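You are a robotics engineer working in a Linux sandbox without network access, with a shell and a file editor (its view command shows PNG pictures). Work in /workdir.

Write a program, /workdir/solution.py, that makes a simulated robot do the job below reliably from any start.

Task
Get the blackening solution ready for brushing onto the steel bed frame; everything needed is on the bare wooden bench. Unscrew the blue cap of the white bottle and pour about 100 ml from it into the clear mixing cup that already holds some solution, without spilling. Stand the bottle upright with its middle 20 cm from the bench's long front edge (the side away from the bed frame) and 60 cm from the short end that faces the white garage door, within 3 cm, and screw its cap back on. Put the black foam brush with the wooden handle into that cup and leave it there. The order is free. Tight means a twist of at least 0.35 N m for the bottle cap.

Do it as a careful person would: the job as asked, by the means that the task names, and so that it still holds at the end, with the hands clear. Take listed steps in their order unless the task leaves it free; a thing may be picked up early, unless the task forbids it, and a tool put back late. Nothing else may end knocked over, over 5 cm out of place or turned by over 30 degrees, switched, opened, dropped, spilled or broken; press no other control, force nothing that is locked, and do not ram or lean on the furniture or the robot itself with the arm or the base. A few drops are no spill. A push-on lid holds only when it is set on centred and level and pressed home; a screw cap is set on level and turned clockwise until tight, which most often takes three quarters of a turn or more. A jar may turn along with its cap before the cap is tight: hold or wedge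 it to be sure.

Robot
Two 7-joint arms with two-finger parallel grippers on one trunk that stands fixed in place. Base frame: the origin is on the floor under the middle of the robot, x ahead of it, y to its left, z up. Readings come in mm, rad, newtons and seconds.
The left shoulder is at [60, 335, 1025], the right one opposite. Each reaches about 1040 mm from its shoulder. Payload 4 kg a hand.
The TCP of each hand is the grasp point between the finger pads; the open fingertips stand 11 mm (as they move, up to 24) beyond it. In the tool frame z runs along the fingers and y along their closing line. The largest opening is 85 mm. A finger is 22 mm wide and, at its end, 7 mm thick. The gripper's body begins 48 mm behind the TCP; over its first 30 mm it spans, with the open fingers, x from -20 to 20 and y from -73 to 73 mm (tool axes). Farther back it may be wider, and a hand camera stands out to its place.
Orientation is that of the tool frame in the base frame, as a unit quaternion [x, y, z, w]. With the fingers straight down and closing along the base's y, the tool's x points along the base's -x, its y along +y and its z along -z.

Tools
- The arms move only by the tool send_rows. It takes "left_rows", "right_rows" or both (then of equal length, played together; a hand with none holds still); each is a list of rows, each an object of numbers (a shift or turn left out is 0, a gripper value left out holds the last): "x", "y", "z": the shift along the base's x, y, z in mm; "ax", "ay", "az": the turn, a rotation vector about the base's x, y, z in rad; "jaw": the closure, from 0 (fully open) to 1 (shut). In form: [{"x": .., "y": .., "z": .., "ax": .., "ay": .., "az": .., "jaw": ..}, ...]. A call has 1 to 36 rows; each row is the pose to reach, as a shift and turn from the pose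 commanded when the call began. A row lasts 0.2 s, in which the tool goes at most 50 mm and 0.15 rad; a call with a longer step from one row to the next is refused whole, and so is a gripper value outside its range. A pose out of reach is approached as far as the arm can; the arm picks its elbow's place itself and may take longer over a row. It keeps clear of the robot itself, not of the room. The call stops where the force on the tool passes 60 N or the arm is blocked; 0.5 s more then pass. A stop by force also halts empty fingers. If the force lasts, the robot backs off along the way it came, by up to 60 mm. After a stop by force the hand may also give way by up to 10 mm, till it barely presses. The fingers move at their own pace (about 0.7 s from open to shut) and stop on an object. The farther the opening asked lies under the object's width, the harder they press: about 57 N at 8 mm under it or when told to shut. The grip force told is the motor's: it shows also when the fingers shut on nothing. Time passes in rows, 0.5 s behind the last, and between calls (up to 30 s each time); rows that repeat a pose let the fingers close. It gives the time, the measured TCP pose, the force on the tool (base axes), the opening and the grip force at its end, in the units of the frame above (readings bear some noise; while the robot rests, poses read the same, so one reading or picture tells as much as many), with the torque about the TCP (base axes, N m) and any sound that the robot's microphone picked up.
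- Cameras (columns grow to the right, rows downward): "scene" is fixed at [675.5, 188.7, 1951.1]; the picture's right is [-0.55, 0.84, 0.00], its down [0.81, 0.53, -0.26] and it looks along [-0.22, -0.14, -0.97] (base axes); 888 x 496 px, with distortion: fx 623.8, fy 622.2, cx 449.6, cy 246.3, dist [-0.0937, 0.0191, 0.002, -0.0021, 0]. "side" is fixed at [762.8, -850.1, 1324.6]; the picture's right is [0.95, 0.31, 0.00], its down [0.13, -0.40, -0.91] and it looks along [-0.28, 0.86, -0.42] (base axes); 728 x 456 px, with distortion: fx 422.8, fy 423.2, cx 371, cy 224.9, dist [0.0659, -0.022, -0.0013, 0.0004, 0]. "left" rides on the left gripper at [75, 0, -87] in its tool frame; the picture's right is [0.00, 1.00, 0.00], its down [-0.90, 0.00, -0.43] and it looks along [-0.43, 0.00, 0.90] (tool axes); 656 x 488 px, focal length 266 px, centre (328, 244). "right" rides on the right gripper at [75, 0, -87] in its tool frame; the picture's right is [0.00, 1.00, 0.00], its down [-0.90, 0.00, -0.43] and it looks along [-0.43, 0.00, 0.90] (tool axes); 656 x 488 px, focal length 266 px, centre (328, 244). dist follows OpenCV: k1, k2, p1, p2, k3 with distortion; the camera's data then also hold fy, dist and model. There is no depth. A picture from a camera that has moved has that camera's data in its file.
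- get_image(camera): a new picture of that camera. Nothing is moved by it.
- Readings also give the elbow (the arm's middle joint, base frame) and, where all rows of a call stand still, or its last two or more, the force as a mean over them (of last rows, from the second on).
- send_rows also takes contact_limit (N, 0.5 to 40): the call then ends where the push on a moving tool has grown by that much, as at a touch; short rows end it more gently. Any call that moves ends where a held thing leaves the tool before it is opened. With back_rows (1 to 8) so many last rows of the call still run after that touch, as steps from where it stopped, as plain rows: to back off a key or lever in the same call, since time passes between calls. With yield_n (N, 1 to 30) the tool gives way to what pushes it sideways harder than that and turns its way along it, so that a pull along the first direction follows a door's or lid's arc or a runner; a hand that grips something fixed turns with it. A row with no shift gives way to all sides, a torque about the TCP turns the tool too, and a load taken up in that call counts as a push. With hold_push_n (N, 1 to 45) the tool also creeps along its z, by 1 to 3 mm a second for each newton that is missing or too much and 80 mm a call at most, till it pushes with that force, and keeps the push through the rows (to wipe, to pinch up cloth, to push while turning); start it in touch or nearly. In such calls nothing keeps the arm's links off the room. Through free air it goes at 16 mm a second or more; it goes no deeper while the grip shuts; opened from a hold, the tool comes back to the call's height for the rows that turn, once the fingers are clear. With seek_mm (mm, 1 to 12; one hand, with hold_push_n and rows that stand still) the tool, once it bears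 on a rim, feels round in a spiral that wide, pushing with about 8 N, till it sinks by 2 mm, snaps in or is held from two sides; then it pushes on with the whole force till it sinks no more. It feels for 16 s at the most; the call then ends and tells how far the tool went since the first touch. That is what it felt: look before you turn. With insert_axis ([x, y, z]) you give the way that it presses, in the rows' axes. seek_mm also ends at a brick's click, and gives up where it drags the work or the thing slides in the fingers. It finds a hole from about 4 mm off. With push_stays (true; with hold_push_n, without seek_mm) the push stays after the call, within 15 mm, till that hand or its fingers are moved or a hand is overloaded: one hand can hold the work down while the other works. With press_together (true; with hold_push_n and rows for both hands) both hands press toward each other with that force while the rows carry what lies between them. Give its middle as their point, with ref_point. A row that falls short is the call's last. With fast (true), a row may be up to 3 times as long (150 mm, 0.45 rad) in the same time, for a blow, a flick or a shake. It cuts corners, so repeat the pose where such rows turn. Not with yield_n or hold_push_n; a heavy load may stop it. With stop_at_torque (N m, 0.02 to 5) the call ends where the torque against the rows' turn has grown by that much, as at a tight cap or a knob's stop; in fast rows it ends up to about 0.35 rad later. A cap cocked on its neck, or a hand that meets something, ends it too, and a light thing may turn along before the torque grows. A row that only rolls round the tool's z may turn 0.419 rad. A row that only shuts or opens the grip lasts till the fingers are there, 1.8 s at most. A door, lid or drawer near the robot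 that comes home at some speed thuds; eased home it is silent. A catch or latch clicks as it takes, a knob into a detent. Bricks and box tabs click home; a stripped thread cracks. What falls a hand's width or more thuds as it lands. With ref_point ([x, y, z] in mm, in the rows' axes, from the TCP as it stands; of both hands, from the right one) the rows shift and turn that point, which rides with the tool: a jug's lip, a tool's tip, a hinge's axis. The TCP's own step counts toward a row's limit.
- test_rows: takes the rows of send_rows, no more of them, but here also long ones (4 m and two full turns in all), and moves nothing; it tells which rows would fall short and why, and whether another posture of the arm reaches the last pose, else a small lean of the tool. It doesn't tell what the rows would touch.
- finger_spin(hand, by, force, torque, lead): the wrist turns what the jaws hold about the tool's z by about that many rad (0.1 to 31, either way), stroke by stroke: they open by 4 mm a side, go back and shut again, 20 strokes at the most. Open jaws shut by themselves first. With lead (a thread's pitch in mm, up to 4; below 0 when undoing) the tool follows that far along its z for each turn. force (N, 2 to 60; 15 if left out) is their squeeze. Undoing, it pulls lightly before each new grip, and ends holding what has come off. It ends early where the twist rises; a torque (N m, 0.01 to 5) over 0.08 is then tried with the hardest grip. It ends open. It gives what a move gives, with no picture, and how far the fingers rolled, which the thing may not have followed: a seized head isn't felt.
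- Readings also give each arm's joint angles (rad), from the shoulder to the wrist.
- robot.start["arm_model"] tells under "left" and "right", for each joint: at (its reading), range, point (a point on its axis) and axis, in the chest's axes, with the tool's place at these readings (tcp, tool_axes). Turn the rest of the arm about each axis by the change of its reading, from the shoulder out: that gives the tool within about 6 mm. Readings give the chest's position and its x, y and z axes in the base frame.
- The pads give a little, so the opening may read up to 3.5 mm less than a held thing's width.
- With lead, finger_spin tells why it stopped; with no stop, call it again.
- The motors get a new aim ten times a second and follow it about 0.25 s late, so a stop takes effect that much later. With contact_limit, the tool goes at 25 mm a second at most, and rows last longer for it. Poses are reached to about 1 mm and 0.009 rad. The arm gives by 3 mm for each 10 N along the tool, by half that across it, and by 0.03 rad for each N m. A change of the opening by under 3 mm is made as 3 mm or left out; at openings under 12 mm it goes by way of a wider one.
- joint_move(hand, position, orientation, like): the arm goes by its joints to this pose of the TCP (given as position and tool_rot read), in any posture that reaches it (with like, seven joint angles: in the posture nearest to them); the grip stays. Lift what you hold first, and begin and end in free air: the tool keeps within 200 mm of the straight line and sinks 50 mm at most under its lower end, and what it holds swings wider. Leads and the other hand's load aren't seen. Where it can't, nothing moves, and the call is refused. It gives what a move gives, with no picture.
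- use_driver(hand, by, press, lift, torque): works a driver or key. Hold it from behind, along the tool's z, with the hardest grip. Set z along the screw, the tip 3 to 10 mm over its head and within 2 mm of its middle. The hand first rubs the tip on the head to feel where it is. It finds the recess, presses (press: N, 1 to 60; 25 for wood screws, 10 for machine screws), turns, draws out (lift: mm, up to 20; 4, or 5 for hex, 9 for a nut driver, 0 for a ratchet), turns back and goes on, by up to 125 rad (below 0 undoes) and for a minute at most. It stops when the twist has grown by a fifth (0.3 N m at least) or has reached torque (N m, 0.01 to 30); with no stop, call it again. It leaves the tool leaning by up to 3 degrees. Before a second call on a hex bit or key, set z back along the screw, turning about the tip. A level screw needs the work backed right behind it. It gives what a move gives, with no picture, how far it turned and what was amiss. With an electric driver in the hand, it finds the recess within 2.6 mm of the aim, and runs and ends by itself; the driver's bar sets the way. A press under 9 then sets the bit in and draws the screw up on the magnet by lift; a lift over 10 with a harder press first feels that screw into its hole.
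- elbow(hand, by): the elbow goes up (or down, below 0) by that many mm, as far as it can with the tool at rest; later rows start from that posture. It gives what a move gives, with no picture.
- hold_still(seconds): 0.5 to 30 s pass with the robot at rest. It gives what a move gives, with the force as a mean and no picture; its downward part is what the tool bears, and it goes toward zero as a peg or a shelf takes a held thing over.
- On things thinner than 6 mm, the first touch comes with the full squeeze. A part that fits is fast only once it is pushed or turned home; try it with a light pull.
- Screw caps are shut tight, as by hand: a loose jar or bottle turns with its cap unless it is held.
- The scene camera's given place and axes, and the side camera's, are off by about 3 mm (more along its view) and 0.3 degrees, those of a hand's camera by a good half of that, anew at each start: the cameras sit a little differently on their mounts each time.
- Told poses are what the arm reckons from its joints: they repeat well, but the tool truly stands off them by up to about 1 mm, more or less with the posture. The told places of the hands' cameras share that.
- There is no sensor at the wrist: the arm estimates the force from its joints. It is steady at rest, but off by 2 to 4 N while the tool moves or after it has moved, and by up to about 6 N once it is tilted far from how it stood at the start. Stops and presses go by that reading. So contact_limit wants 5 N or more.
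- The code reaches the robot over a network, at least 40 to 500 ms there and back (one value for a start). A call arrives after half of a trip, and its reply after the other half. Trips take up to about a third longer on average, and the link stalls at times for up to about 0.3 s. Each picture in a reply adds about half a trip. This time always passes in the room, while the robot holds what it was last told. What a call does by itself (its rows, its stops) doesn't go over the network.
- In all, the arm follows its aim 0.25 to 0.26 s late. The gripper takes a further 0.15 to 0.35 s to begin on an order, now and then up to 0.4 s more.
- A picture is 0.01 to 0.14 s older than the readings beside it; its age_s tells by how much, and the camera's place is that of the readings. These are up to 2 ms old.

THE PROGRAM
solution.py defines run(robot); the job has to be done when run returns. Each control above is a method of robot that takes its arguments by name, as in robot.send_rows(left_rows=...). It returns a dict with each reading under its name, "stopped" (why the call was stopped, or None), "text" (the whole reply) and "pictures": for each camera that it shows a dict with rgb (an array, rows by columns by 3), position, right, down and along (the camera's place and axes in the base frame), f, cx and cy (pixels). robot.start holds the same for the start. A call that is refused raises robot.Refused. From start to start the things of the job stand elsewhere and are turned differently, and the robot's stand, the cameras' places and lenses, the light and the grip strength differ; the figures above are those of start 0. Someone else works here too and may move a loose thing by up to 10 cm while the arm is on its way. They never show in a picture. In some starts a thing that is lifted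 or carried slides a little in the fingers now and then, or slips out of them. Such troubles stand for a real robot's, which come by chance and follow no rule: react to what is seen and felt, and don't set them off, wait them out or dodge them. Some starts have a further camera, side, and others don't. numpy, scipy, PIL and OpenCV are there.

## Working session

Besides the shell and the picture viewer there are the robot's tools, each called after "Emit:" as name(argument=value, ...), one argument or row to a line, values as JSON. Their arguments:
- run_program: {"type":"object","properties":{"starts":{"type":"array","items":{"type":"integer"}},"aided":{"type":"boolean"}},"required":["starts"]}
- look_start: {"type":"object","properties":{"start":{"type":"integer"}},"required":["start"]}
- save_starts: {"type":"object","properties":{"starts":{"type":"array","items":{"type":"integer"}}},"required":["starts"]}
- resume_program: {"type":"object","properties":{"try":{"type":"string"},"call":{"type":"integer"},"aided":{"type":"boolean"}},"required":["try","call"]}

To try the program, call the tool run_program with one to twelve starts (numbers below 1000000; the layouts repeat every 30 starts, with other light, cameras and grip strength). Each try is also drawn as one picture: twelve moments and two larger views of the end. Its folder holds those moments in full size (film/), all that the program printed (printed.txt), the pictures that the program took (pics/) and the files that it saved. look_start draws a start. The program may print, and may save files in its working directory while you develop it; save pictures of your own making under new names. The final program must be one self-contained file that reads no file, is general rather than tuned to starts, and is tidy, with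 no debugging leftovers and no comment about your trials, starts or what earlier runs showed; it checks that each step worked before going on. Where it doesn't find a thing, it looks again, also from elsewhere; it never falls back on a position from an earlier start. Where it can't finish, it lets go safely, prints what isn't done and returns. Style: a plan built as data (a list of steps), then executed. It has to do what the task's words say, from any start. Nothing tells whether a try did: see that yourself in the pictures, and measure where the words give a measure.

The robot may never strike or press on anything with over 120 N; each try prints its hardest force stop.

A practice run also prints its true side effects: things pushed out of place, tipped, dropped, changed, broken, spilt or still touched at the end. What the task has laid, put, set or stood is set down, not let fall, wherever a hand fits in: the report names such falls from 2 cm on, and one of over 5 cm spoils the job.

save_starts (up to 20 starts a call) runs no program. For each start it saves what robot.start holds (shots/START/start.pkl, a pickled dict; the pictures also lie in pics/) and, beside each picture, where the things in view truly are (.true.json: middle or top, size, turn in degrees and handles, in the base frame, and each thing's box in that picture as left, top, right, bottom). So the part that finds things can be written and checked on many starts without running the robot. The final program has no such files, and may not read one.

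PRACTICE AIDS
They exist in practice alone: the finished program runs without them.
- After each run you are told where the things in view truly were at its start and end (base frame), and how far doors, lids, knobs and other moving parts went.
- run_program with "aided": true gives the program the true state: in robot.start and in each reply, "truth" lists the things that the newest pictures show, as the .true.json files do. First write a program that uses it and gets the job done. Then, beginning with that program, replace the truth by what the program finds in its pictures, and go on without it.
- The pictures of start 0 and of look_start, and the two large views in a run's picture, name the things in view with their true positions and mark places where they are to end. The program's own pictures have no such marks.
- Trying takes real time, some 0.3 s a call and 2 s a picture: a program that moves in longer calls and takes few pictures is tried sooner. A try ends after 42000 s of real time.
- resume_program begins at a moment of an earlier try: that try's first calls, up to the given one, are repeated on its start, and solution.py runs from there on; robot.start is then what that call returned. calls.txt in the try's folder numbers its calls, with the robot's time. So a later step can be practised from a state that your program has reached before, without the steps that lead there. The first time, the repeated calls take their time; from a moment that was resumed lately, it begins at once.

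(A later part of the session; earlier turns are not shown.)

```bash
cd /workdir && cat src/e_hand.py src/f_plan.py
```

```text
# ---------------------------------------------------------------- moving

FULL_OPENING = 85.0
NO_BALLS = np.zeros((0, 4))


def strain(margin, least, ample):
    """The cost of a margin: 0 where it is ample, 1 at the least that will do, endless below that."""
    return np.where(margin < least, np.inf, (np.maximum(ample - margin, 0) / (ample - least)) ** 2)


def listed(values):
    return [float(v) for v in values]


class Link:
    """The robot with its newest readings."""

    def __init__(self, robot):
        self.robot, self.readings = robot, robot.start

    def call(self, control, **arguments):
        try:
            reply = getattr(self.robot, control)(**arguments)
        except self.robot.Refused as refusal:
            raise Refusal(f"{control} was refused: {refusal}")
        if "left_position" in reply:
            self.readings = reply
        return reply

    def picture(self, camera):
        return self.call("get_image", camera=camera)["pictures"][camera]


class Hand:
    """One hand with its arm. Its load is what it holds, as balls in the tool frame."""

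    def __init__(self, link, name):
        self.link, self.name, self.arm = link, name, Arm(link.robot.start, name)
        self.room, self.other, self.load = None, None, NO_BALLS

    def read(self, key):
        return np.array(self.link.readings[f"{self.name}_{key}"], float)

    @property
    def p(self):
        return self.read("position")

    @property
    def R(self):
        return Rotation.from_quat(self.read("tool_rot")).as_matrix()

    @property
    def width(self):
        return float(self.read("grip_width"))

    @property
    def body(self):
        return np.vstack([hand_balls(self.width), self.load])

    @property
    def balls(self):
        return self.arm.balls(self.p, self.R, self.read("elbow"), self.body)

    def view(self, *in_front):
        picture = self.link.picture(self.name)
        return View(picture, [self.p + block @ self.R.T for block in hand_blocks(self.width)] + list(in_front))

    def gap(self, p, R, elbow, body, skip, others):
        balls = self.arm.balls(p, R, elbow, body)
        return np.minimum(self.room.clearance(balls, skip), gap_between(balls, others))

    def cost(self, p, R, body, skip=(), others=NO_BALLS, least=6.0, ample=45.0):
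        """The cost of each path, a row of poses: how near it comes to the arm's limits and to what is in the way."""
        R = np.broadcast_to(R, p.shape + (3,))
        q, elbow, ease = self.arm.solve(p, R)
        cost = strain(ease.min(-1), 8, 60)
        cost[np.abs(np.diff(q, axis=-2)).max((-1, -2), initial=0) > 1.3] = np.inf
        for batch in np.array_split(np.flatnonzero(np.isfinite(cost)), 1 + ease.size // 5000):
            cost[batch] += strain(self.gap(p[batch], R[batch], elbow[batch], body, skip, others).min(-1), least, ample)
        return cost

    def send(self, rows, **options):
        return self.link.call("send_rows", **{f"{self.name}_rows": rows}, **options)

    def rows(self, p, R):
        moves = np.c_[p - self.p, turn_vector(R @ self.R.T)]
        return [dict(zip(("x", "y", "z", "ax", "ay", "az"), listed(move))) for move in moves]

    def follow(self, p, R, step=35.0, swing=0.12, **options):
        """Goes through the poses, at most step and swing a row. Tells whether it was stopped on the way."""
        p = np.vstack([self.p, p])
        R = np.concatenate([[self.R], np.broadcast_to(R, (len(p) - 1, 3, 3))])
        shifts, turns = np.diff(p, axis=0), turn_vector(R[1:] @ np.swapaxes(R[:-1], 1, 2))
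        marks = np.append(0, np.cumsum(np.maximum(norm(shifts) / step, norm(turns) / swing) + 1e-6))
        count = int(np.ceil(marks[-1]))
        index = np.interp(np.append(np.arange(count) + 0.5, count) / count * marks[-1], marks, np.arange(len(p)))
        k = np.minimum(index.astype(int), len(shifts) - 1)
        p, R = p[k] + (index - k)[:, None] * shifts[k], turn(turns[k], index - k) @ R[k]
        for part in np.array_split(np.arange(len(p)), 1 + len(p) // 22):
            stopped = self.send(self.rows(p[part], R[part]), **options)["stopped"]
            if stopped:
                note(self.name, "stopped:", stopped, self.p, self.read("force"))  #dbg
                return stopped
        return None

    def go(self, p, R=None, **pace):
        """Goes through the poses and makes sure that it has arrived."""
        p = np.reshape(p, (-1, 3))
        R = np.broadcast_to(self.R if R is None else R, p.shape + (3,))
        stopped = self.follow(p, R, **pace)
        if stopped or norm(self.p - p[-1]) > 8 or norm(turn_vector(R[-1] @ self.R.T)) > 0.06:
            note(self.name, "short", self.p, p[-1], self.read("joint angles"), self.link.readings["text"][-300:])  #dbg
            raise Trouble(f"the {self.name} hand did not get there ({stopped or 'out of reach'})")

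    def touch(self, p, force=7.0, step=2.0):
        """Creeps straight toward p. Tells whether it has met something."""
        return bool(self.follow([p], self.R, step=step, contact_limit=force))

    def grip(self, opening):
        """Asks for that opening and waits for the fingers."""
        self.send([{"jaw": float(np.clip(1 - opening / FULL_OPENING, 0, 1))}] * 3)

    def roll(self, angle):
        """Turns about the tool's z."""
        count = int(np.ceil(abs(angle) / 0.35))
        turns = np.outer(np.arange(1, count + 1) / count * angle, self.R[:, 2])
        if self.send([dict(zip(("ax", "ay", "az"), listed(v))) for v in turns])["stopped"]:
            raise Trouble(f"the {self.name} hand could not roll")

    def plan_travel(self, p, R):
        """The cheapest way to the pose: straight up, by the joints through some postures, straight down."""
        q, body = self.read("joint angles"), self.body
        others = np.vstack([self.other.balls, self.arm.stand])
        heights = np.array([0.0, 50, 110, 180, 260])

        def column(p, R):
            path = p + heights[:, None, None] * np.linspace(0, 1, 6)[:, None] * UP
            R = np.broadcast_to(R, path.shape + (3,))
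            angles, elbow, ease = self.arm.solve(path, R)
            gap = self.gap(path, R, elbow, body, (), others)
            fine = (ease.min(1) >= min(ease[0, 0], 8) - 1) & (gap.min(1) >= min(gap[0, 0], 15) - 4)
            fine &= np.abs(np.diff(angles, axis=1)).max((1, 2)) < 0.6
            return angles[:, -1], np.flatnonzero(fine)

        def best_way(i, j, postures):
            legs = np.diff(postures, axis=1)
            paths = postures[:, :-1, None] + np.linspace(0, 1, 24)[:, None] * legs[:, :, None]
            tcp, axes, elbow = self.arm.forward(paths)
            gap = self.gap(tcp, axes, elbow, body, (), others).min((1, 2))
            cost = (2 * strain(gap, 15, 65) + (heights[i] + heights[j]) / 800 + np.abs(legs).max(-1).sum(-1) / 12
                    + norm(np.diff(tcp, axis=2)).sum((1, 2)) / 2500)
            k = np.argmin(cost)
            return cost[k], heights[i[k]], heights[j[k]], postures[k, 1:]

        tops, rises = column(self.p, self.R)
        overs, lifts = column(p, R)
        tops += q - tops[0]
        i, j = grid(rises, lifts)
        best = best_way(i, j, np.stack([tops[i], overs[j]], 1))
        random = np.random.default_rng(0)
        for spread in (0.6, 1.0, 1.4):
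            if best[0] < 1.2:
                break
            i, j = random.choice(rises, 250), random.choice(lifts, 250)
            via = tops[i] + random.uniform(0.1, 0.9, (250, 7)) * (overs[j] - tops[i])
            via += spread * random.normal(0, (0.3, 0.3, 0.2, 0.3, 0.4, 0.4, 0.4), (250, 7))
            via = np.clip(via, 0.2 - self.arm.limit, self.arm.limit - 0.2)
            via[:, 3] = np.maximum(via[:, 3], 0.4)
            best = min(best, best_way(i, j, np.stack([tops[i], via, overs[j]], 1)), key=lambda way: way[0])
        return best

    def travel(self, p, R):
        """Goes to the pose through free air, into the posture with the elbow up."""
        cost, rise, lift, postures = self.plan_travel(p, R)
        note(self.name, "travel", p, "cost %.2f" % cost, rise, lift, len(postures), postures[-1])  #dbg
        if not np.isfinite(cost):
            raise Trouble(f"there is no free way for the {self.name} hand")
        if rise:
            self.go(self.p + rise * UP)
        stops = [self.read("joint angles")]
        for posture in postures:
            legs = 1 + int(np.max(np.abs(posture - stops[-1]) / (1.3, 1.3, 1.3, 1.3, 1.6, 1.6, 3.2)))
            stops += list(np.linspace(stops[-1], posture, legs + 1)[1:])
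        poses = [self.arm.forward(stop)[:2] for stop in stops[1:-1]] + [(p + lift * UP, R)]
        for posture, pose in zip(stops[1:], poses):
            self.swing(posture, *pose)
        if lift or norm(self.p - p) > 3:
            self.go(p, R)

    def swing(self, posture, p, R):
        """Goes by the joints to the posture or, where the robot won't, by rows along the same way."""
        try:
            stopped = self.link.call("joint_move", hand=self.name, position=listed(p), like=listed(posture),
                                     orientation=listed(Rotation.from_matrix(R).as_quat()))["stopped"]
        except Refusal:
            note("joint_move refused", self.read("joint angles"), posture)  #dbg
            stopped = self.follow(*self.arm.forward(np.linspace(self.read("joint angles"), posture, 12)[1:])[:2])
        if np.abs(self.read("joint angles") - posture).max() > 0.15: note("posture off", self.read("joint angles"), posture)  #dbg
        if stopped or norm(self.p - p) > 25:
            note("swing stopped", stopped, self.p, p)  #dbg
            raise Trouble(f"the {self.name} arm was stopped on its way ({stopped or 'out of reach'})")

    def upright(self, p, wrist=0.0):
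        """The tool's axes for pointing straight down at p, with the last joint at that angle."""
        R = tool_axes(rad(np.arange(0, 360, 2.0)), np.pi / 2)
        return R[np.argmin(np.abs(self.arm.solve(np.tile(p, (len(R), 1)), R)[0][:, 6] - wrist))]

    @property
    def rest(self):
        """A place out of the other arm's way: over the bench with a load, else out of the scene camera's way too."""
        rest = self.arm.shoulder + (305, np.sign(self.arm.shoulder[1]) * 215, 130)
        if not len(self.load):
            return rest
        from_front, from_end = grid((70.0, 120.0), np.arange(100, 1240, 45.0))
        p = on_bench(self.room.bench.point(from_front, from_end), 150)
        R = tool_axes(0 * from_front, np.pi / 2)
        apart = gap_between(self.arm.balls(p, R, self.arm.solve(p, R)[1], self.body), self.other.balls)
        return p[np.argmin(self.cost(p[:, None], R[:, None], self.body) + strain(apart, 20, 260) + norm(p - rest) / 800)]

    def park(self):
        rest = self.rest
        if norm(self.p - rest) > 60:
            self.travel(rest, self.upright(rest, np.clip(self.read("joint angles")[6], -2.4, 2.4)))


# ---------------------------------------------------------------- planning

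GRIP_PITCH, GRIP_HEIGHT, GRIP_SHORT, STAND_OFF = rad(13), 83.0, 5.0, 115.0
CAP_GRIP, CAP_LOOK, CAP_OPENING, WRIST_END = 7.0, 91.0, 52.0, 2.6
LOW_CARRY, HIGH_CARRY = 18.0, RIM_HEIGHT + 26
LIP_BEYOND, LIP_CLEARANCE, DRY_TILT, MOST_TILT = 2.0, 11.0, rad(56), rad(108)
BRUSH_OPENING, BRUSH_STAND_OFF, CUP_FLOOR = 64.0, 100.0, 4.0

BOTTLE_BALLS = np.vstack([np.c_[26 * heading(rad(np.arange(0, 360, 45.0))) + 11 * UP, np.full(8, 12.0)],
                          [(0, 0, 38, 38), (0, 0, 76, 38), (0, 0, 112, 38), (0, 0, 145, 22), (0, 0, 160, 19)]])
CAP_BALLS = np.array([(0.0, 0.0, 14.0, 20.0)])
BRUSH_BALLS = np.array([(x, 0, 0, 8) for x in (-80, -60, -40, -20, 0, 20)]
                       + [(x, y, 0, 10) for x in (31, 47, 63, 79) for y in (-17, 0, 17)], float)


class Grip:
    """Where a held thing's frame lies in the tool frame. Several grips may be stacked."""

    def __init__(self, tool_p, tool_R):
        """From the tool's pose in the thing's frame."""
        self.tool_p, self.tool_R = tool_p, tool_R

    def __getitem__(self, index):
        return Grip(self.tool_p[index], self.tool_R[index])

    def tool(self, p, R):
        """The tool's pose with the thing at p, R."""
        return p + apply(R, self.tool_p), R @ self.tool_R

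    def thing(self, p, R):
        """The thing's pose with the tool at p, R."""
        R = R @ np.swapaxes(self.tool_R, -1, -2)
        return p - apply(R, self.tool_p), R

    def load(self, balls):
        return place_balls(balls, *self.thing(np.zeros(3), np.eye(3)))


SIDE_GRIP = Grip(np.array([-GRIP_SHORT, 0, GRIP_HEIGHT]), tool_axes(0.0, GRIP_PITCH))


def cheapest(cost, what):
    best = np.argmin(cost)
    if not np.isfinite(cost[best]):
        raise Trouble(f"there is no way to {what}")
    return best


def side_approach(xy, yaw, back):
    """The tool's pose that far back from holding the standing bottle."""
    return SIDE_GRIP.tool(on_bench(xy) - np.asarray(back)[..., None] * heading(yaw), turn(UP, yaw))


def side_costs(hand, xy):
    """Directions from which to take or leave the bottle standing at xy, and their costs."""
    yaws = rad(np.arange(-120, 121, 5.0))
    p, R = side_approach(xy, yaws[:, None], np.linspace(0, STAND_OFF, 4))
    p = np.concatenate([p, p[:, -1:] + 60 * UP], 1)
    return yaws, hand.cost(p, R, hand_balls(FULL_OPENING), ("bottle", "bench", "brush"))


def plan_carry(hand, grip, balls, start, end, lifts, skip, others):
    """A level way for a held thing between two places (x, y, height, yaw): its cost and the tool's poses."""
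    start, end = np.asarray(start, float), np.asarray(end, float)
    t = np.linspace(0, 1, 13)[:, None]
    bends = np.arange(-140, 141, 70.0)
    dx, dy, lift, dyaw = grid(bends, bends, lifts, rad([-35, 0, 35]))
    way = start + t * (end - start) + 4 * t * (1 - t) * np.c_[dx, dy, 0 * dx, dyaw][:, None]
    way[..., 2] = lift[:, None]
    way = np.concatenate([np.tile(start, (len(way), 1, 1)), way, np.tile(end, (len(way), 1, 1))], 1)
    at, axes = on_bench(way, way[..., 2]), turn(UP, way[..., 3])
    p, R = grip.tool(at, axes)
    load = place_balls(balls, at, axes)
    load_gap = np.minimum(hand.room.clearance(load, skip), gap_between(load, others))[:, 1:-1].min(1)
    cost = (hand.cost(p, R, hand_balls(hand.width), skip, others) + strain(load_gap, 6, 22)
            + np.hypot(dx, dy) / 400 + np.abs(dyaw) / 4 + (lift - min(lifts)) / 250)
    best = np.argmin(cost)
    return cost[best], p[best, 1:], R[best, 1:]


def carry_bottle(hand, grip, start, end, others):
    lifts = [lift for lift in (LOW_CARRY, 45.0, HIGH_CARRY, HIGH_CARRY + 60) if lift >= max(start[2], end[2]) - 5]
    return plan_carry(hand, grip, BOTTLE_BALLS, start, end, lifts or [start[2]], ("bottle", "bench"), others)


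def first_carry(hand, grip, start, ends, costs, others, what):
    """Among the cheapest ends, the best one together with the way there."""
    order = [k for k in np.argsort(costs)[:10] if np.isfinite(costs[k])]
    best = (np.inf,)
    for k in order:
        if costs[k] < best[0]:
            cost, p, R = carry_bottle(hand, grip, start, ends[k], others)
            best = min(best, (costs[k] + 0.5 * cost, ends[k], p, R), key=lambda choice: choice[0])
    if not np.isfinite(best[0]):
        raise Trouble(f"there is no way to {what}")
    return best[1:]


def standing_gap(room, xy):
    """How far the bottle would stand from other things at each place."""
    return room.clearance(place_balls(BOTTLE_BALLS, on_bench(xy), np.eye(3)), ("bottle", "bench"))


def work_costs(left, right, places):
    """The cost of working the cap with the bottle at each place (x, y, height, yaw)."""
    over = on_bench(places[:, None], CAP_TOP + np.array([CAP_GRIP, CAP_LOOK + 20]))
    toward = over[:, :1] - right.arm.shoulder
    spun = np.array([(0, 0, 10, 35), (0, 0, -50, 70), (0, 0, -125, 110), (0, 0, -240, 55)], float)
    p, R = side_approach(places[:, None], places[:, None, 3], np.array([0, 40.0]))
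    return (right.cost(over, tool_axes(np.arctan2(toward[..., 1], toward[..., 0]), np.pi / 2), spun, ("bottle",))
            + left.cost(p, R, hand_balls(FULL_OPENING), ("bottle", "bench", "brush"))
            + strain(standing_gap(left.room, places), 10, 45)
            + strain(left.room.bench.measure(places)[:, 0], BOTTLE_RADIUS + 12, BOTTLE_RADIUS + 45)
            + 2 * np.maximum(places[:, 3] - rad(10), 0))


def plan_work_spot(left, right, grip, start):
    """Where to stand the bottle so that both hands can work on it, and the way there."""
    from_front, from_end, yaw = grid(np.arange(55, 230, 20.0), np.arange(350, 950, 30.0), rad(np.arange(-80, 26, 15.0)))
    places = np.c_[left.room.bench.point(from_front, from_end), 0 * yaw, yaw]
    costs = work_costs(left, right, places) + norm(places[:, :2] - start[:2]) / 1200 + np.abs(yaw - start[3]) / 10
    return first_carry(left, grip, start, places, costs, right.balls, "stand the bottle within reach of both hands")


def pour_poses(grip, cup, yaw, side, tilt):
    """The tool's pose with the bottle tilted to one side of its heading, clear of the rim.

    Upright, the bottle is beside the cup; as it tilts, its lip comes over the cup's middle.
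    """
    tilt = np.asarray(tilt, float)
    back = NECK_TOP - np.linspace(0, NECK_TOP, 85)
    bulge = np.interp(NECK_TOP - back, *BOTTLE.T) - NECK_RADIUS
    sine, cosine = np.sin(tilt)[..., None], np.cos(tilt)[..., None]
    over_cup = bulge * cosine - back * sine > -LIP_BEYOND - RIM_RADIUS - LIP_CLEARANCE
    height = RIM_HEIGHT + LIP_CLEARANCE + 15 * ramp(tilt, rad(40), 0)
    height = height + np.max((back * cosine + bulge * sine) * over_cup, -1)
    side = np.asarray(side, float)[..., None]
    R = turn(side * heading(yaw), tilt) @ turn(UP, yaw)
    beyond = LIP_BEYOND - 60 * ramp(tilt, rad(45), 0)[..., None]
    lip = on_bench(cup, height) + beyond * side * heading(yaw - np.pi / 2)
    p, R = grip.tool(lip - apply(R, NECK_TOP * UP - side * (0, NECK_RADIUS, 0)), R)
    balls = place_balls(hand_balls(2 * BOTTLE_RADIUS), p, R)
    room = (balls[..., 3] + LIP_CLEARANCE) ** 2 - np.maximum(norm(balls[..., :2] - cup) - RIM_RADIUS, 0) ** 2
    lift = (BENCH_TOP + RIM_HEIGHT + np.sqrt(np.abs(room)) - balls[..., 2]) * (room > 0)
    return p + lift.max(-1, initial=0)[..., None] * UP, R


CAMERA_AT = np.array([75.0, 0.0, -87.0])
CAMERA_AXES = np.array([[0, 1, 0], [-0.903, 0, -0.429], [-0.429, 0, 0.903]])


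def watch_costs(hand, cup):
    """Poses from which the hand's camera looks down into the cup, past its own fingers, and their costs."""
    toward = cup - hand.arm.shoulder[:2]
    look, distance, steep, down, aside, roll = grid(
        np.arctan2(toward[1], toward[0]) + rad(np.arange(-100, 101, 20.0)), (280, 330, 390), rad([55, 60, 66]),
        rad([0, 8, 16, 24]), rad([-32, -16, 0, 16, 32]), rad(np.arange(-135, 181, 45.0)))
    sight = tool_axes(look, steep, roll)
    eye = on_bench(cup, 35) + 40 * heading(look) - distance[:, None] * sight[..., 2]
    R = sight @ turn((0, 1, 0), down) @ turn((1, 0, 0), aside)
    p = eye - apply(R, CAMERA_AT)
    seen = (rings([(0, 42), (RIM_HEIGHT, RIM_RADIUS + 8)], on_bench(cup)) - eye[:, None]) @ R @ CAMERA_AXES.T
    u, v = np.moveaxis(seen[..., :2] / np.maximum(seen[..., 2:], 1e-3), -1, 0)
    fine = (np.abs(u).max(1) < 1.0) & (v.min(1) > -0.85) & ((v - 0.3 * np.abs(u)).max(1) < 0.03)
    fine &= norm((p + 14 * R[..., 2])[:, :2] - cup) > RIM_RADIUS + 25
    p, R, eye = p[fine], R[fine], eye[fine]
    cost = hand.cost(p[:, None] + np.array([0, 50.0])[:, None] * UP, R[:, None], hand.body, ("bottle",), least=15)
    cost += ((distance - 280) / 300 + 2 * np.abs(steep - rad(61)) + np.abs(aside) / 5 + np.abs(roll) / 20)[fine]
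    order = np.argsort(cost)[:min(900, np.isfinite(cost).sum())]
    return p[order], R[order], eye[order], cost[order]


def in_sight(eyes, cup, balls):
    """For each eye, the share of the liquid's far edge that the balls leave free."""
    away = np.arctan2(cup[1] - eyes[:, 1], cup[0] - eyes[:, 0])
    edge = on_bench(cup, 45) + 41 * heading(away[:, None] + rad(np.arange(-50, 51, 12.5)))
    ray = eyes[:, None] - edge
    ray /= norm(ray)[..., None]
    offsets = balls[:, :3] - edge[..., None, :]
    passing = norm(offsets) ** 2 - np.einsum("erbi,eri->erb", offsets, ray) ** 2
    return np.all(passing > balls[:, 3] ** 2, -1).mean(-1)


def plan_pour(left, right, grip, start, spurned):
    """The heading and side for pouring, the way there, and the pose from which the right hand watches.

    Spurned are places from which watching has failed.
    """
    room, cup = left.room, left.room.cup
    yaws, sides = grid(rad(np.arange(-100, 101, 10.0)), (-1, 1))
    tilts = rad([0, 22, 45, 68, 88, np.degrees(MOST_TILT)])
    p, R = pour_poses(grip, cup, yaws[:, None], sides[:, None], tilts)
    loads = place_balls(grip.load(BOTTLE_BALLS), p, R)
    costs = (left.cost(p, R, hand_balls(left.width), ("bottle", "cup"))
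             + strain(room.clearance(loads, ("bottle", "cup")).min(1), 12, 40)
             + np.abs(yaws - rad(-25)) / 6)
    watch_p, watch_R, eye, watch_cost = watch_costs(right, cup)
    for place in spurned:
        watch_cost += 2 * ramp(norm(eye - place), 130, 30)
    watcher = right.arm.balls(watch_p, watch_R, right.arm.solve(watch_p, watch_R)[1], right.body)
    best = (np.inf,)
    for k in np.argsort(costs)[:24]:
        if not len(watch_cost) or costs[k] + watch_cost.min() >= best[0]:
            break
        pourer = left.arm.balls(p[k], R[k], left.arm.solve(p[k], R[k])[1], left.body)
        watching = (watch_cost + strain(gap_between(watcher, pourer.reshape(-1, 4)), 20, 70)
                    + strain(in_sight(eye, cup, pourer[3:5].reshape(-1, 4)), 0.3, 0.9))
        w = np.argmin(watching)
        if costs[k] + watching[w] < best[0]:
            foot = grip.thing(p[k, 0], R[k, 0])[0]
            cost, way_p, way_R = carry_bottle(left, grip, start, np.r_[foot - BENCH_TOP * UP, yaws[k]], right.balls)
            choice = (costs[k] + watching[w] + 0.5 * cost, yaws[k], sides[k], (way_p, way_R), (watch_p[w], watch_R[w]))
            if choice[0] < best[0]: info = (costs[k], watch_cost[w], watching[w], in_sight(eye[w:w + 1], cup, pourer[3:5].reshape(-1, 4))[0], *(eye[w] - on_bench(cup)), *watch_R[w][:, 2])  #dbg
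            best = min(best, choice, key=lambda c: c[0])
    if not np.isfinite(best[0]):
        raise Trouble("there is no way to pour into the cup and watch it")
    note("pour plan cost %.2f yaw %d side %d" % (best[0], np.degrees(best[1]), best[2]), np.array(info))  #dbg
    return best[1:]


def brush_grips():
    """Ways to take the lying brush by its handle, with the fingertips just off the bench, and what each costs."""
    along, pitch, roll = grid((-72, -58, -35, -5), rad([50, 63, 77, 90, 103, 117, 130]), (0, np.pi))
    reach = finger_reach(2 * HANDLE_RADIUS)
    height = reach * np.sin(pitch) + 11 * np.abs(np.cos(pitch)) + 1.5
    p = np.c_[along - (reach - 16) * np.cos(pitch), 0 * along, height - FOAM_HEIGHT / 2]
    R = tool_axes(0 * pitch, pitch, roll)
    balls = place_balls(hand_balls(BRUSH_OPENING, fingers=False), p, R)
    lowest = (balls[..., 2] - balls[..., 3]).min(1) + FOAM_HEIGHT / 2
    return Grip(p, R), 1.5 * np.cos(pitch) ** 2 + (along + 72) / 150 + strain(lowest, 8, 25)


BRUSH_GRIPS, BRUSH_GRIP_COSTS = brush_grips()


def lying(poses):
    """The frames of the brush lying at (x, y, direction of the foam)."""
    return on_bench(poses, FOAM_HEIGHT / 2), turn(UP, poses[..., 2])


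def pick_costs(hand, grips, poses):
    """The cost of taking up or laying down the brush; grips and poses broadcast."""
    p, R = grips.tool(*lying(poses))
    path = np.stack([p - BRUSH_STAND_OFF * R[..., 2], p - 45 * R[..., 2], p, p + 50 * UP], -2)
    R = np.broadcast_to(R, p.shape + (3,)).reshape(-1, 1, 3, 3)
    cost = hand.cost(path.reshape(-1, 4, 3), R, hand_balls(BRUSH_OPENING), ("brush", "bench"), hand.other.balls, 0, 25)
    return cost.reshape(p.shape[:-1])


def dip_poses(grips, cup, yaw, lean, height):
    """The tool's pose with the brush foam down in the cup's middle, its tip that high over the cup's floor."""
    R = turn(UP, yaw) @ turn((0, 1, 0), np.pi / 2 + lean)
    foam = on_bench(cup, CUP_FLOOR + FOAM_LENGTH / 2 + height)
    return grips.tool(foam - (BRUSH_LENGTH - FOAM_LENGTH) / 2 * R[..., 0], R)


def plan_dip(hand, grips):
    """For each grip the cost, yaw and lean of the best way to put the brush into the cup."""
    yaw, lean = grid(rad(np.arange(0, 360, 12.0)), rad([0, -9, 9, -18, 18]))
    p, R = dip_poses(grips[:, None, None], hand.room.cup, yaw[:, None], lean[:, None], np.linspace(0, HIGH_CARRY, 3))
    cost = hand.cost(p.reshape(-1, 3, 3), R.reshape(-1, 1, 3, 3), hand_balls(BRUSH_OPENING), ("brush",),
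                     hand.other.balls, 4, 20).reshape(p.shape[:2]) + 3 * lean ** 2
    best = np.argmin(cost, 1)
    return cost.min(1), yaw[best], lean[best]


def plan_pick(hands, brush):
    """The hand and grip for the brush and, where no grip serves the cup as well, a better place to lay it first."""
    dips = [plan_dip(hand, BRUSH_GRIPS)[0] + BRUSH_GRIP_COSTS for hand in hands]
    picks = [pick_costs(hand, BRUSH_GRIPS, brush) for hand in hands]
    direct = np.add(picks, dips)
    h, g = np.unravel_index(np.argmin(direct), direct.shape)
    best = (direct[h, g], hands[h], BRUSH_GRIPS[g], None)
    note("brush direct %.2f" % best[0], hands[h].name, BRUSH_GRIPS.tool_p[g], BRUSH_GRIPS.tool_R[g][:, 2], BRUSH_GRIPS.tool_R[g][:, 0])  #dbg
    if best[0] > 1.6:
        room = hands[0].room
        from_front, from_end, spin = grid((80, 130, 180), np.arange(300, 1100, 70.0), rad(np.arange(-150, 151, 30.0)))
        poses = np.c_[room.bench.point(from_front, from_end), brush[2] + spin]
        balls = place_balls(BRUSH_BALLS, *lying(poses))
        later = np.min([pick_costs(hand, BRUSH_GRIPS[k], poses) + dip[k]
                        for hand, dip in zip(hands, dips) for k in np.argsort(dip)[:3]], 0)
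        later += (strain(room.clearance(balls, ("brush", "bench")), 10, 40) + np.abs(spin) / 8
                  + strain(room.bench.measure(balls)[..., 0].min(1), 15, 40))
        for hand, pick in zip(hands, picks):
            first = pick + BRUSH_GRIP_COSTS
            for g in np.argsort(first)[:4]:
                costs = first[g] + pick_costs(hand, BRUSH_GRIPS[g], poses) + later + 1.0
                k = np.argmin(costs)
                if costs[k] < best[0]:
                    cost = carry_brush(hand, BRUSH_GRIPS[g], brush, poses[k])[0]
                    best = min(best, (costs[k] + 0.3 * cost, hand, BRUSH_GRIPS[g], poses[k]), key=lambda c: c[0])
        note("brush relay %.2f" % best[0], best[1].name, best[3])  #dbg
    if not np.isfinite(best[0]):
        raise Trouble("there is no way to take the brush")
    return best[1:]


def carry_brush(hand, grip, start, end):
    start, end = (np.insert(pose, 2, FOAM_HEIGHT / 2) for pose in (start, end))
    return plan_carry(hand, grip, BRUSH_BALLS, start, end, (45.0, 160.0, 210.0), ("brush", "bench"), hand.other.balls)
```

```bash
cd /workdir && cat src/g_job.py
```

```text
# ---------------------------------------------------------------- the job

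BOTTLE_SQUEEZE = 2 * BOTTLE_RADIUS - 12.5
LEAST_SCORES = {"bottle": (0.52, 0.36), "cup": (0.42, 0.36), "brush": (0.66, 0.5), "cap": (0.45, 0.4)}
ATTEMPTS = 4


class Job:
    """The state of the work, and its steps. A step that has failed can be begun again."""

    def __init__(self, robot):
        self.link = Link(robot)
        self.left, self.right = self.hands = Hand(self.link, "left"), Hand(self.link, "right")
        self.left.other, self.right.other = self.right, self.left
        self.room = None
        self.grip = None                  # how the left hand holds the bottle
        self.capped = True                # the cap is on the neck
        self.cap_aim = np.zeros(3)        # where the right camera sees a neck that is under the held cap, in tool axes
        self.cap_seat = None              # how high the left camera saw the cap when it was tight
        self.poured = 0.0
        self.spurned = []

    # ------------------------------------------------------------ looking

    def overview(self, camera="scene"):
        picture = self.link.picture(camera)
        circle = heading(rad(np.arange(0, 360, 45.0))) @ np.array([picture["right"], picture["down"], picture["along"]])
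        return View(picture, [ball[:3] + 0.85 * ball[3] * circle for hand in self.hands for ball in hand.balls])

    def spot(self, name, view, near=None, radius=0):
        """Where the view shows the thing, or None."""
        if name == "brush":
            pose, value = find_brush(view, self.room, near, radius)
        else:
            score = {"cup": cup_score, "cap": loose_cap_score, "bottle": bottle_score if self.capped else open_bottle_score}[name]
            cup = None if name == "cup" else self.room.cup
            pose, value = find_round(lambda v, xy: score(v, xy) * (cup is None or norm(xy - cup) > RIM_RADIUS),
                                     view, self.room, near, radius)
        close = norm(view.origin - on_bench(pose)) < 600
        note("t %.0f" % self.link.readings["clock"], name, "close" if close else "far", pose, "%.2f" % value)  #dbg
        return pose if value >= LEAST_SCORES[name][int(close)] else None

    def views(self):
        """Ever more looks at the bench: from the fixed cameras, then from the free hands."""
        yield self.overview()
        free = [hand for hand in self.hands if not len(hand.load)]
        for hand in free:
            hand.park()
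        yield self.overview()
        if "side" in self.link.robot.start["pictures"]:
            yield self.overview("side")
        for hand in free:
            for y in (1.0, 0.1):
                p = hand.arm.shoulder * (1, y, 1) + (440, 0, 110)
                if np.isfinite(hand.plan_travel(p, tool_axes(0.0, rad(80)))[0]):
                    hand.travel(p, tool_axes(0.0, rad(80)))
                    yield hand.view()
            hand.park()

    def search(self, name):
        for view in self.views():
            pose = self.spot(name, view)
            if pose is not None:
                setattr(self.room, name, pose)
                return pose
        raise Trouble(f"the {name} is nowhere to be seen")

    def update(self, *names):
        """Notes where these things are now, if the scene camera shows that they have been moved."""
        view = self.overview()
        self.room.set_clutter(carve([view], self.room, self.room.heights))
        for name in names:
            known = getattr(self.room, name)
            pose = None if known is None else self.spot(name, view, known, 125)
            if pose is not None and norm(pose[:2] - known[:2]) > 18:
                note("MOVED", name, known, pose)  #dbg
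                setattr(self.room, name, pose)

    def survey(self):
        views = [self.overview(), self.left.view(), self.right.view()]
        bench = find_bench(views)
        if bench is None:
            self.set_room(Room(Bench((400.0, 700.0), 0.0)))
            views = list(self.views())[1:]
            bench = find_bench(views)
            if bench is None:
                raise Trouble("the bench's edges are not to be seen")
        note("bench", bench.corner, bench.yaw)  #dbg
        self.set_room(Room(bench))
        for name in ("cup", "bottle", "brush"):
            setattr(self.room, name, self.spot(name, views[0]))
        self.room.set_clutter(find_clutter(views, self.room))
        missing = [name for name in ("cup", "bottle", "brush") if getattr(self.room, name) is None]
        for name in missing:
            self.search(name)
        if missing:
            self.room.set_clutter(find_clutter(views, self.room))

    def set_room(self, room):
        self.room = self.left.room = self.right.room = room

    # ------------------------------------------------------------ the bottle

    def take_bottle(self):
        """Takes the bottle from the side, looking again all the way in."""
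        if self.grip is not None:
            return self.check_bottle()
        left, room = self.left, self.room
        if room.bottle is None:
            self.search("bottle")
        self.right.park()
        if left.width < FULL_OPENING - 3:
            left.grip(FULL_OPENING)
        for _ in range(ATTEMPTS):
            yaws, costs = side_costs(left, room.bottle)
            yaw = yaws[cheapest(costs + np.abs(yaws - rad(-35)) / 8, "take the bottle")]
            left.travel(*side_approach(room.bottle, yaw, STAND_OFF))
            self.update("cup")
            if self.close_in(yaw):
                return self.squeeze_bottle()
        raise Trouble("the bottle was never where the hand went")

    def close_in(self, yaw):
        left, room = self.left, self.room
        for back, leeway in ((60.0, 25.0), (0.0, 12.0)):
            xy = self.spot("bottle", left.view(), room.bottle, 20)
            if xy is None or norm(xy - room.bottle) > leeway:
                if not back:
                    left.go(*side_approach(room.bottle, yaw, STAND_OFF))
                self.search("bottle")
                return False
            room.bottle = xy
            yaws, costs = side_costs(left, xy)
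            if np.isinf(costs[np.argmin(np.abs(yaws - yaw))]):
                return False
            left.go(*side_approach(xy, yaw, back), step=16)
        return True

    def squeeze_bottle(self):
        self.left.grip(BOTTLE_SQUEEZE)
        self.set_grip(SIDE_GRIP)
        self.left.view()  #dbg
        self.check_bottle()

    def set_grip(self, grip):
        self.grip = grip
        self.left.load = NO_BALLS if grip is None else grip.load(BOTTLE_BALLS)
        self.room.bottle = None

    def bottle_place(self):
        """The held bottle's x, y, height over the bench and heading."""
        foot, axes = self.grip.thing(self.left.p, self.left.R)
        return np.r_[foot - BENCH_TOP * UP, np.arctan2(axes[1, 0], axes[0, 0])]

    def holds_bottle(self):
        return abs(self.left.width - 2 * BOTTLE_RADIUS) < 8 and self.left.read("grasp_force") > 15

    def check_bottle(self):
        if not self.holds_bottle():
            raise Trouble("the bottle is not in the hand")

    def carry(self, p, R):
        """Lifts the bottle and takes it along the way; the last pose is left to the caller."""
        self.left.go(p[0], R[0], step=15)
        self.check_bottle()
        self.left.go(p[1:-1], R[1:-1], step=22, swing=0.08)
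        self.left.view()  #dbg
        self.check_bottle()

    def set_down(self, p, R):
        """Lowers the bottle till it stands, and lets it settle between the open fingers."""
        self.left.go(p + 16 * UP, R, step=15)
        self.left.touch(p - 0.5 * UP, force=9)
        place = self.bottle_place()
        self.left.grip(FULL_OPENING)
        self.set_grip(None)
        self.room.bottle = place[:2]
        return place

    def stand_for_work(self):
        """Has the bottle stand, held, where the right hand reaches its top."""
        self.take_bottle()
        place = self.bottle_place()
        cost = work_costs(self.left, self.right, place[None])[0]
        note("work cost here %.2f" % cost, place)  #dbg
        if place[2] < 3 and cost < 0.9:
            return
        self.right.park()
        self.update("cup", "brush")
        place, p, R = plan_work_spot(self.left, self.right, self.grip, place)
        note("work spot", place)  #dbg
        self.carry(p, R)
        place = self.set_down(p[-1], R[-1])
        self.left.go(*side_approach(place[:2], place[3], 0.0))
        self.squeeze_bottle()

    def place_bottle(self):
        goal = self.room.bench.point(GOAL_FROM_FRONT, GOAL_FROM_END)
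        self.take_bottle()
        self.right.park()
        self.update("cup", "brush")
        spots = goal + np.vstack([r * heading(rad(np.arange(0, 360, 45.0)))[:, :2] for r in (0, 8, 16)])
        spot = spots[cheapest(strain(standing_gap(self.room, spots), 2, 10) + norm(spots - goal) / 16, "stand it there")]
        yaws, costs = side_costs(self.left, spot)
        ends = np.c_[np.tile(spot, (len(yaws), 1)), 0 * yaws, yaws]
        start = self.bottle_place()
        _, p, R = first_carry(self.left, self.grip, start, ends, costs + np.abs(yaws - start[3]) / 8, self.right.balls,
                              "bring the bottle to its place")
        self.carry(p, R)
        place = self.set_down(p[-1], R[-1])
        self.left.go(*side_approach(place[:2], place[3], STAND_OFF), step=20)
        xy = self.room.bottle = self.spot("bottle", self.left.view(), spot, 30)
        if xy is None or norm(xy - spot) > 12:
            raise Trouble("the bottle does not stand in its place")
        self.left.park()

    # ------------------------------------------------------------ the cap

    def look_down(self, score, xy):
        """The place of a round top under the right hand."""
        found, value = find_round(score, self.right.view(), self.room, xy, 14)
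        note("top", found, "%.2f" % value, xy)  #dbg
        if value < 0.35:
            raise Trouble("the top is not to be seen under the hand")
        return found

    def take_aim(self, score, xy):
        self.cap_aim = (on_bench(self.look_down(score, xy)) - on_bench(self.right.p)) @ self.right.R

    def reach_round_cap(self, score, xy, top):
        """Brings the open fingers round the cap; two looks from opposite sides cancel the camera's own error."""
        right, over = self.right, on_bench(xy, top + CAP_LOOK)
        right.grip(CAP_OPENING)
        right.travel(over, right.upright(over, np.pi - WRIST_END))
        first = self.look_down(score, xy)
        right.roll(-np.pi * right.arm.sense[6])
        second = self.look_down(score, xy)
        if norm(first - second) > 10:
            raise Trouble("the two looks at the cap disagree")
        xy, R = (first + second) / 2, tool_axes(np.arctan2(right.R[1, 0], right.R[0, 0]), np.pi / 2)
        self.cap_aim = (on_bench(second) - on_bench(xy)) @ R
        right.go(on_bench(xy, top + CAP_GRIP + 26), R, step=15)
        if right.touch(on_bench(xy, top + CAP_GRIP), force=10, step=4):
            right.go(on_bench(xy, top + CAP_LOOK), R, step=15)
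            raise Trouble("the fingers met something on their way round the cap")
        return xy

    def holds_cap(self):
        return abs(self.right.width - 2 * CAP_RADIUS) < 4 and self.right.read("grasp_force") > 5

    def spin(self, **how):
        """Turns the cap. Tells why that has stopped."""
        text = self.link.call("finger_spin", hand="right", force=40, **how)["text"]
        note("spin", how, self.right.p, self.right.width, self.right.read("joint angles"), text[text.find("fingers rolled"):].replace("\n", " | "))  #dbg
        self.check_bottle()
        return text.partition("stopped:")[2].strip()

    def cap_level(self):
        """How high the left camera sees the cap on the held bottle."""
        view, place = self.left.view(), self.bottle_place()
        foot, value = polish(lambda p: cap_score(view, p), on_bench(place, CAP_TOP - CAP_HEIGHT + 2), (5, 5, 7), 5)
        note("cap seen at", foot - on_bench(place), "%.2f" % value)  #dbg
        return foot[2]

    def uncap(self):
        right = self.right
        self.stand_for_work()
        if self.cap_seat is None:
            self.cap_seat = self.cap_level()
        xy = self.reach_round_cap(top_score, self.bottle_place()[:2], CAP_TOP)
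        for _ in range(3):
            self.spin(by=-14.0, torque=1.5, lead=-3.0)
            if self.holds_cap():
                break
        right.go(on_bench(right.p, CAP_TOP + CAP_LOOK), step=8)
        self.take_aim(mouth_score, xy)
        self.capped, right.load = False, CAP_BALLS
        right.park()
        right.view()  #dbg

    def take_cap(self):
        """Picks the cap up from the bench."""
        right = self.right
        self.reach_round_cap(loose_cap_score, self.search("cap"), CAP_HEIGHT + 1.5)
        right.grip(0)
        right.go(on_bench(right.p, CAP_LOOK), step=10)
        if not self.holds_cap():
            raise Trouble("the cap could not be picked up")
        right.load, self.room.cap = CAP_BALLS, None

    def recap(self):
        right = self.right
        if self.capped:
            self.uncap()
        self.stand_for_work()
        if not self.holds_cap():
            right.load = NO_BALLS
            self.take_cap()
        xy = self.bottle_place()[:2]
        over = on_bench(xy, CAP_TOP + CAP_LOOK)
        R = right.upright(over, WRIST_END)
        right.travel(over, R)
        for _ in range(2):
            xy = self.look_down(mouth_score, xy)
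            over[:2] = xy - (R @ self.cap_aim)[:2]
            right.go(over, R)
        right.go(on_bench(over, NECK_TOP + CAP_HEIGHT + CAP_GRIP + 6), R, step=12)
        self.left.view()  #dbg
        reply = right.send([{}] * 3, hold_push_n=9, seek_mm=4)
        note("seek", right.p, right.read("force"), reply["stopped"], reply["text"][-260:].replace("\n", " | "))  #dbg
        self.left.view()  #dbg
        self.capped, right.load = True, NO_BALLS
        for _ in range(3):
            why = self.spin(by=14.0, torque=CAP_TWIST, lead=3.0)
            if why:
                break
        right.grip(CAP_OPENING)
        right.go(on_bench(right.p, CAP_TOP + CAP_LOOK), step=15)
        if not why or self.cap_level() > self.cap_seat + 2.5:
            raise Trouble("the cap has not gone home")
        right.park()

    # ------------------------------------------------------------ pouring

    def watch(self):
        """The right camera's view, without what the bottle hides."""
        foot, axes = self.grip.thing(self.left.p, self.left.R)
        return self.right.view(rings(BOTTLE[:4] + (0, 4), foot, axes), rings(BOTTLE[3:] + (2, 5), foot, axes))

    def pour(self):
        left, right, room = self.left, self.right, self.room
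        self.take_bottle()
        right.park()
        self.update("cup")
        yaw, side, way, watch = plan_pour(left, right, self.grip, self.bottle_place(), self.spurned)
        self.carry(*way)
        left.go(way[0][-1], way[1][-1], step=15)
        right.travel(*watch)
        view = self.watch()
        cup = self.spot("cup", view, room.cup, 25)
        if cup is None or norm(cup - room.cup) > 25:
            right.park()
            self.search("cup")
            raise Trouble("the cup is not where it was")
        room.cup = cup
        level, clear = find_level(view, cup)
        note("level %.2f clear %.2f" % (level, clear))  #dbg
        if clear < 0.1:
            self.spurned.append(view.origin)
            raise Trouble("the level in the cup is not to be seen")
        empty = cup_volume(level) - self.poured

        def tilt():
            return np.arccos(self.grip.thing(left.p, left.R)[1][2, 2])

        def tilt_to(angle, swing):
            left.go(*pour_poses(self.grip, cup, yaw, side, np.linspace(tilt(), angle, 12)), step=20, swing=swing)
            self.check_bottle()

        def measure(wait=0.0):
            if wait:
                self.link.call("hold_still", seconds=wait)
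            view = self.watch()
            level, clear = find_level(view, cup)
            self.poured = cup_volume(level) - empty
            note("t %.1f tilt %.1f holds %.0f level %.2f clear %.2f ml %.1f cup %.2f" % (self.link.readings["clock"], np.degrees(tilt()), retained(tilt()), level, clear, self.poured, cup_score(view, cup)))  #dbg
            if self.poured > 5: left.view()  #dbg
            return self.poured

        try:
            tilt_to(DRY_TILT, 0.08)
            before = self.poured
            while measure() < before + 8 and tilt() < MOST_TILT - 0.05:
                tilt_to(tilt_for(retained(tilt()) - 28), 0.05)
            for _ in range(4):
                missing = POUR_ML - measure(2.0)
                if missing < 8 or tilt() > MOST_TILT - 0.05:
                    break
                tilt_to(min(tilt_for(retained(tilt()) - missing), MOST_TILT), 0.006)
        finally:
            if self.holds_bottle():
                tilt_to(0.0, 0.1)
        measure()

    # ------------------------------------------------------------ the brush

    def holds_brush(self, hand):
        return abs(hand.width - 2 * HANDLE_RADIUS) < 4

    def take_brush(self):
        """Picks the brush up by its handle. Gives the hand, the grip and, if it has to be laid down first, where."""
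        room = self.room
        for _ in range(ATTEMPTS):
            hand, grip, stopover = plan_pick(self.hands, room.brush)
            p, R = grip.tool(*lying(room.brush))
            hand.grip(BRUSH_OPENING)
            hand.travel(p - BRUSH_STAND_OFF * R[:, 2], R)
            for back, leeway in ((45.0, 22.0), (0.0, 9.0)):
                pose = self.spot("brush", hand.view(), room.brush, 20)
                if pose is None or norm(pose[:2] - room.brush[:2]) > leeway or abs(wrap(pose[2] - room.brush[2])) > 0.2:
                    hand.park()
                    self.search("brush")
                    break
                room.brush = pose
                p, R = grip.tool(*lying(pose))
                hand.go(p - max(back, 15) * R[:, 2], R, step=15)
            else:
                if hand.touch(p, force=8, step=2.5):
                    hand.go(hand.p + 2 * UP)
                hand.grip(0)
                note("brush width", hand.width, hand.p)  #dbg
                hand.view()  #dbg
                hand.go(hand.p + 35 * UP, step=10)
                if self.holds_brush(hand):
                    hand.load = grip.load(BRUSH_BALLS)
                    return hand, grip, stopover
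                hand.grip(BRUSH_OPENING)
                hand.park()
                self.search("brush")
        raise Trouble("the brush could not be picked up")

    def dip_brush(self):
        room = self.room
        self.search("brush")
        self.update("cup", "bottle")
        hand, grip, stopover = self.take_brush()
        if stopover is not None:
            _, p, R = carry_brush(hand, grip, room.brush, stopover)
            hand.go(p[:-1], R[:-1])
            hand.go(p[-1] + 10 * UP, R[-1], step=15)
            hand.touch(p[-1], force=8)
            hand.grip(BRUSH_OPENING)
            hand.load, room.brush = NO_BALLS, stopover
            hand.go(hand.p - BRUSH_STAND_OFF * hand.R[:, 2], step=20)
            hand.park()
            hand, grip, stopover = self.take_brush()
        room.brush = None
        hand.view()  #dbg
        cost, yaw, lean = (v[0] for v in plan_dip(hand, grip[None]))
        note("dip", cost, yaw, lean)  #dbg
        hand.travel(*dip_poses(grip, room.cup, yaw, lean, HIGH_CARRY))
        self.spot("cup", hand.view(), room.cup, 25)  #dbg
        self.update("cup")
        hand.go(*dip_poses(grip, room.cup, yaw, lean, 20), step=12)
        met = hand.touch(dip_poses(grip, room.cup, yaw, lean, 0)[0], force=7)
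        note("dipped", met, hand.p, hand.width)  #dbg
        hand.view()  #dbg
        hand.grip(BRUSH_OPENING)
        hand.load = NO_BALLS
        hand.go(hand.p + 70 * UP, step=15)
        hand.view()  #dbg
        hand.park()
        self.overview()  #dbg

    # ------------------------------------------------------------ after a trouble

    def recover(self):
        """Notes what the hands have lost, and frees them."""
        left, right = self.hands
        left.view(); right.view(); self.overview()  #dbg
        if self.grip is not None and not self.holds_bottle():
            self.set_grip(None)
            left.grip(FULL_OPENING)
            left.follow([left.p - 90 * left.R[:, 2] * (1, 1, 0.3)], left.R, step=20)
        if right.load is CAP_BALLS and not self.holds_cap():
            right.load = NO_BALLS
        for hand in self.hands:
            if hand.width < 4:
                hand.load = NO_BALLS


Step = namedtuple("Step", "what do needs", defaults=(None,))
PLAN = [
    Step("find the bench and the things on it", Job.survey),
    Step("unscrew the cap", Job.uncap, needs=Job.survey),
    Step("pour 100 ml into the cup", Job.pour, needs=Job.uncap),
    Step("screw the cap back on", Job.recap, needs=Job.uncap),
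    Step("stand the bottle in its place", Job.place_bottle, needs=Job.survey),
    Step("put the brush into the cup", Job.dip_brush, needs=Job.survey),
]


def attempt(job, step):
    """Does the step, beginning it again after a trouble. Tells whether it is done."""
    for _ in range(ATTEMPTS):
        try:
            note("t %.0f" % job.link.readings["clock"], "=====", step.what)  #dbg
            step.do(job)
            return True
        except Trouble as trouble:
            print(f"Trying to {step.what}: {trouble}.")
            job.recover()
    return False


def run(robot):
    job, done = Job(robot), [None]
    for step in PLAN:
        if step.needs in done and attempt(job, step):
            done.append(step.do)
    for step in PLAN:
        if step.do not in done:
            print(f"Not done: {step.what}.")
    note("t %.0f" % job.link.readings["clock"], "END poured %.0f" % job.poured)  #dbg
```

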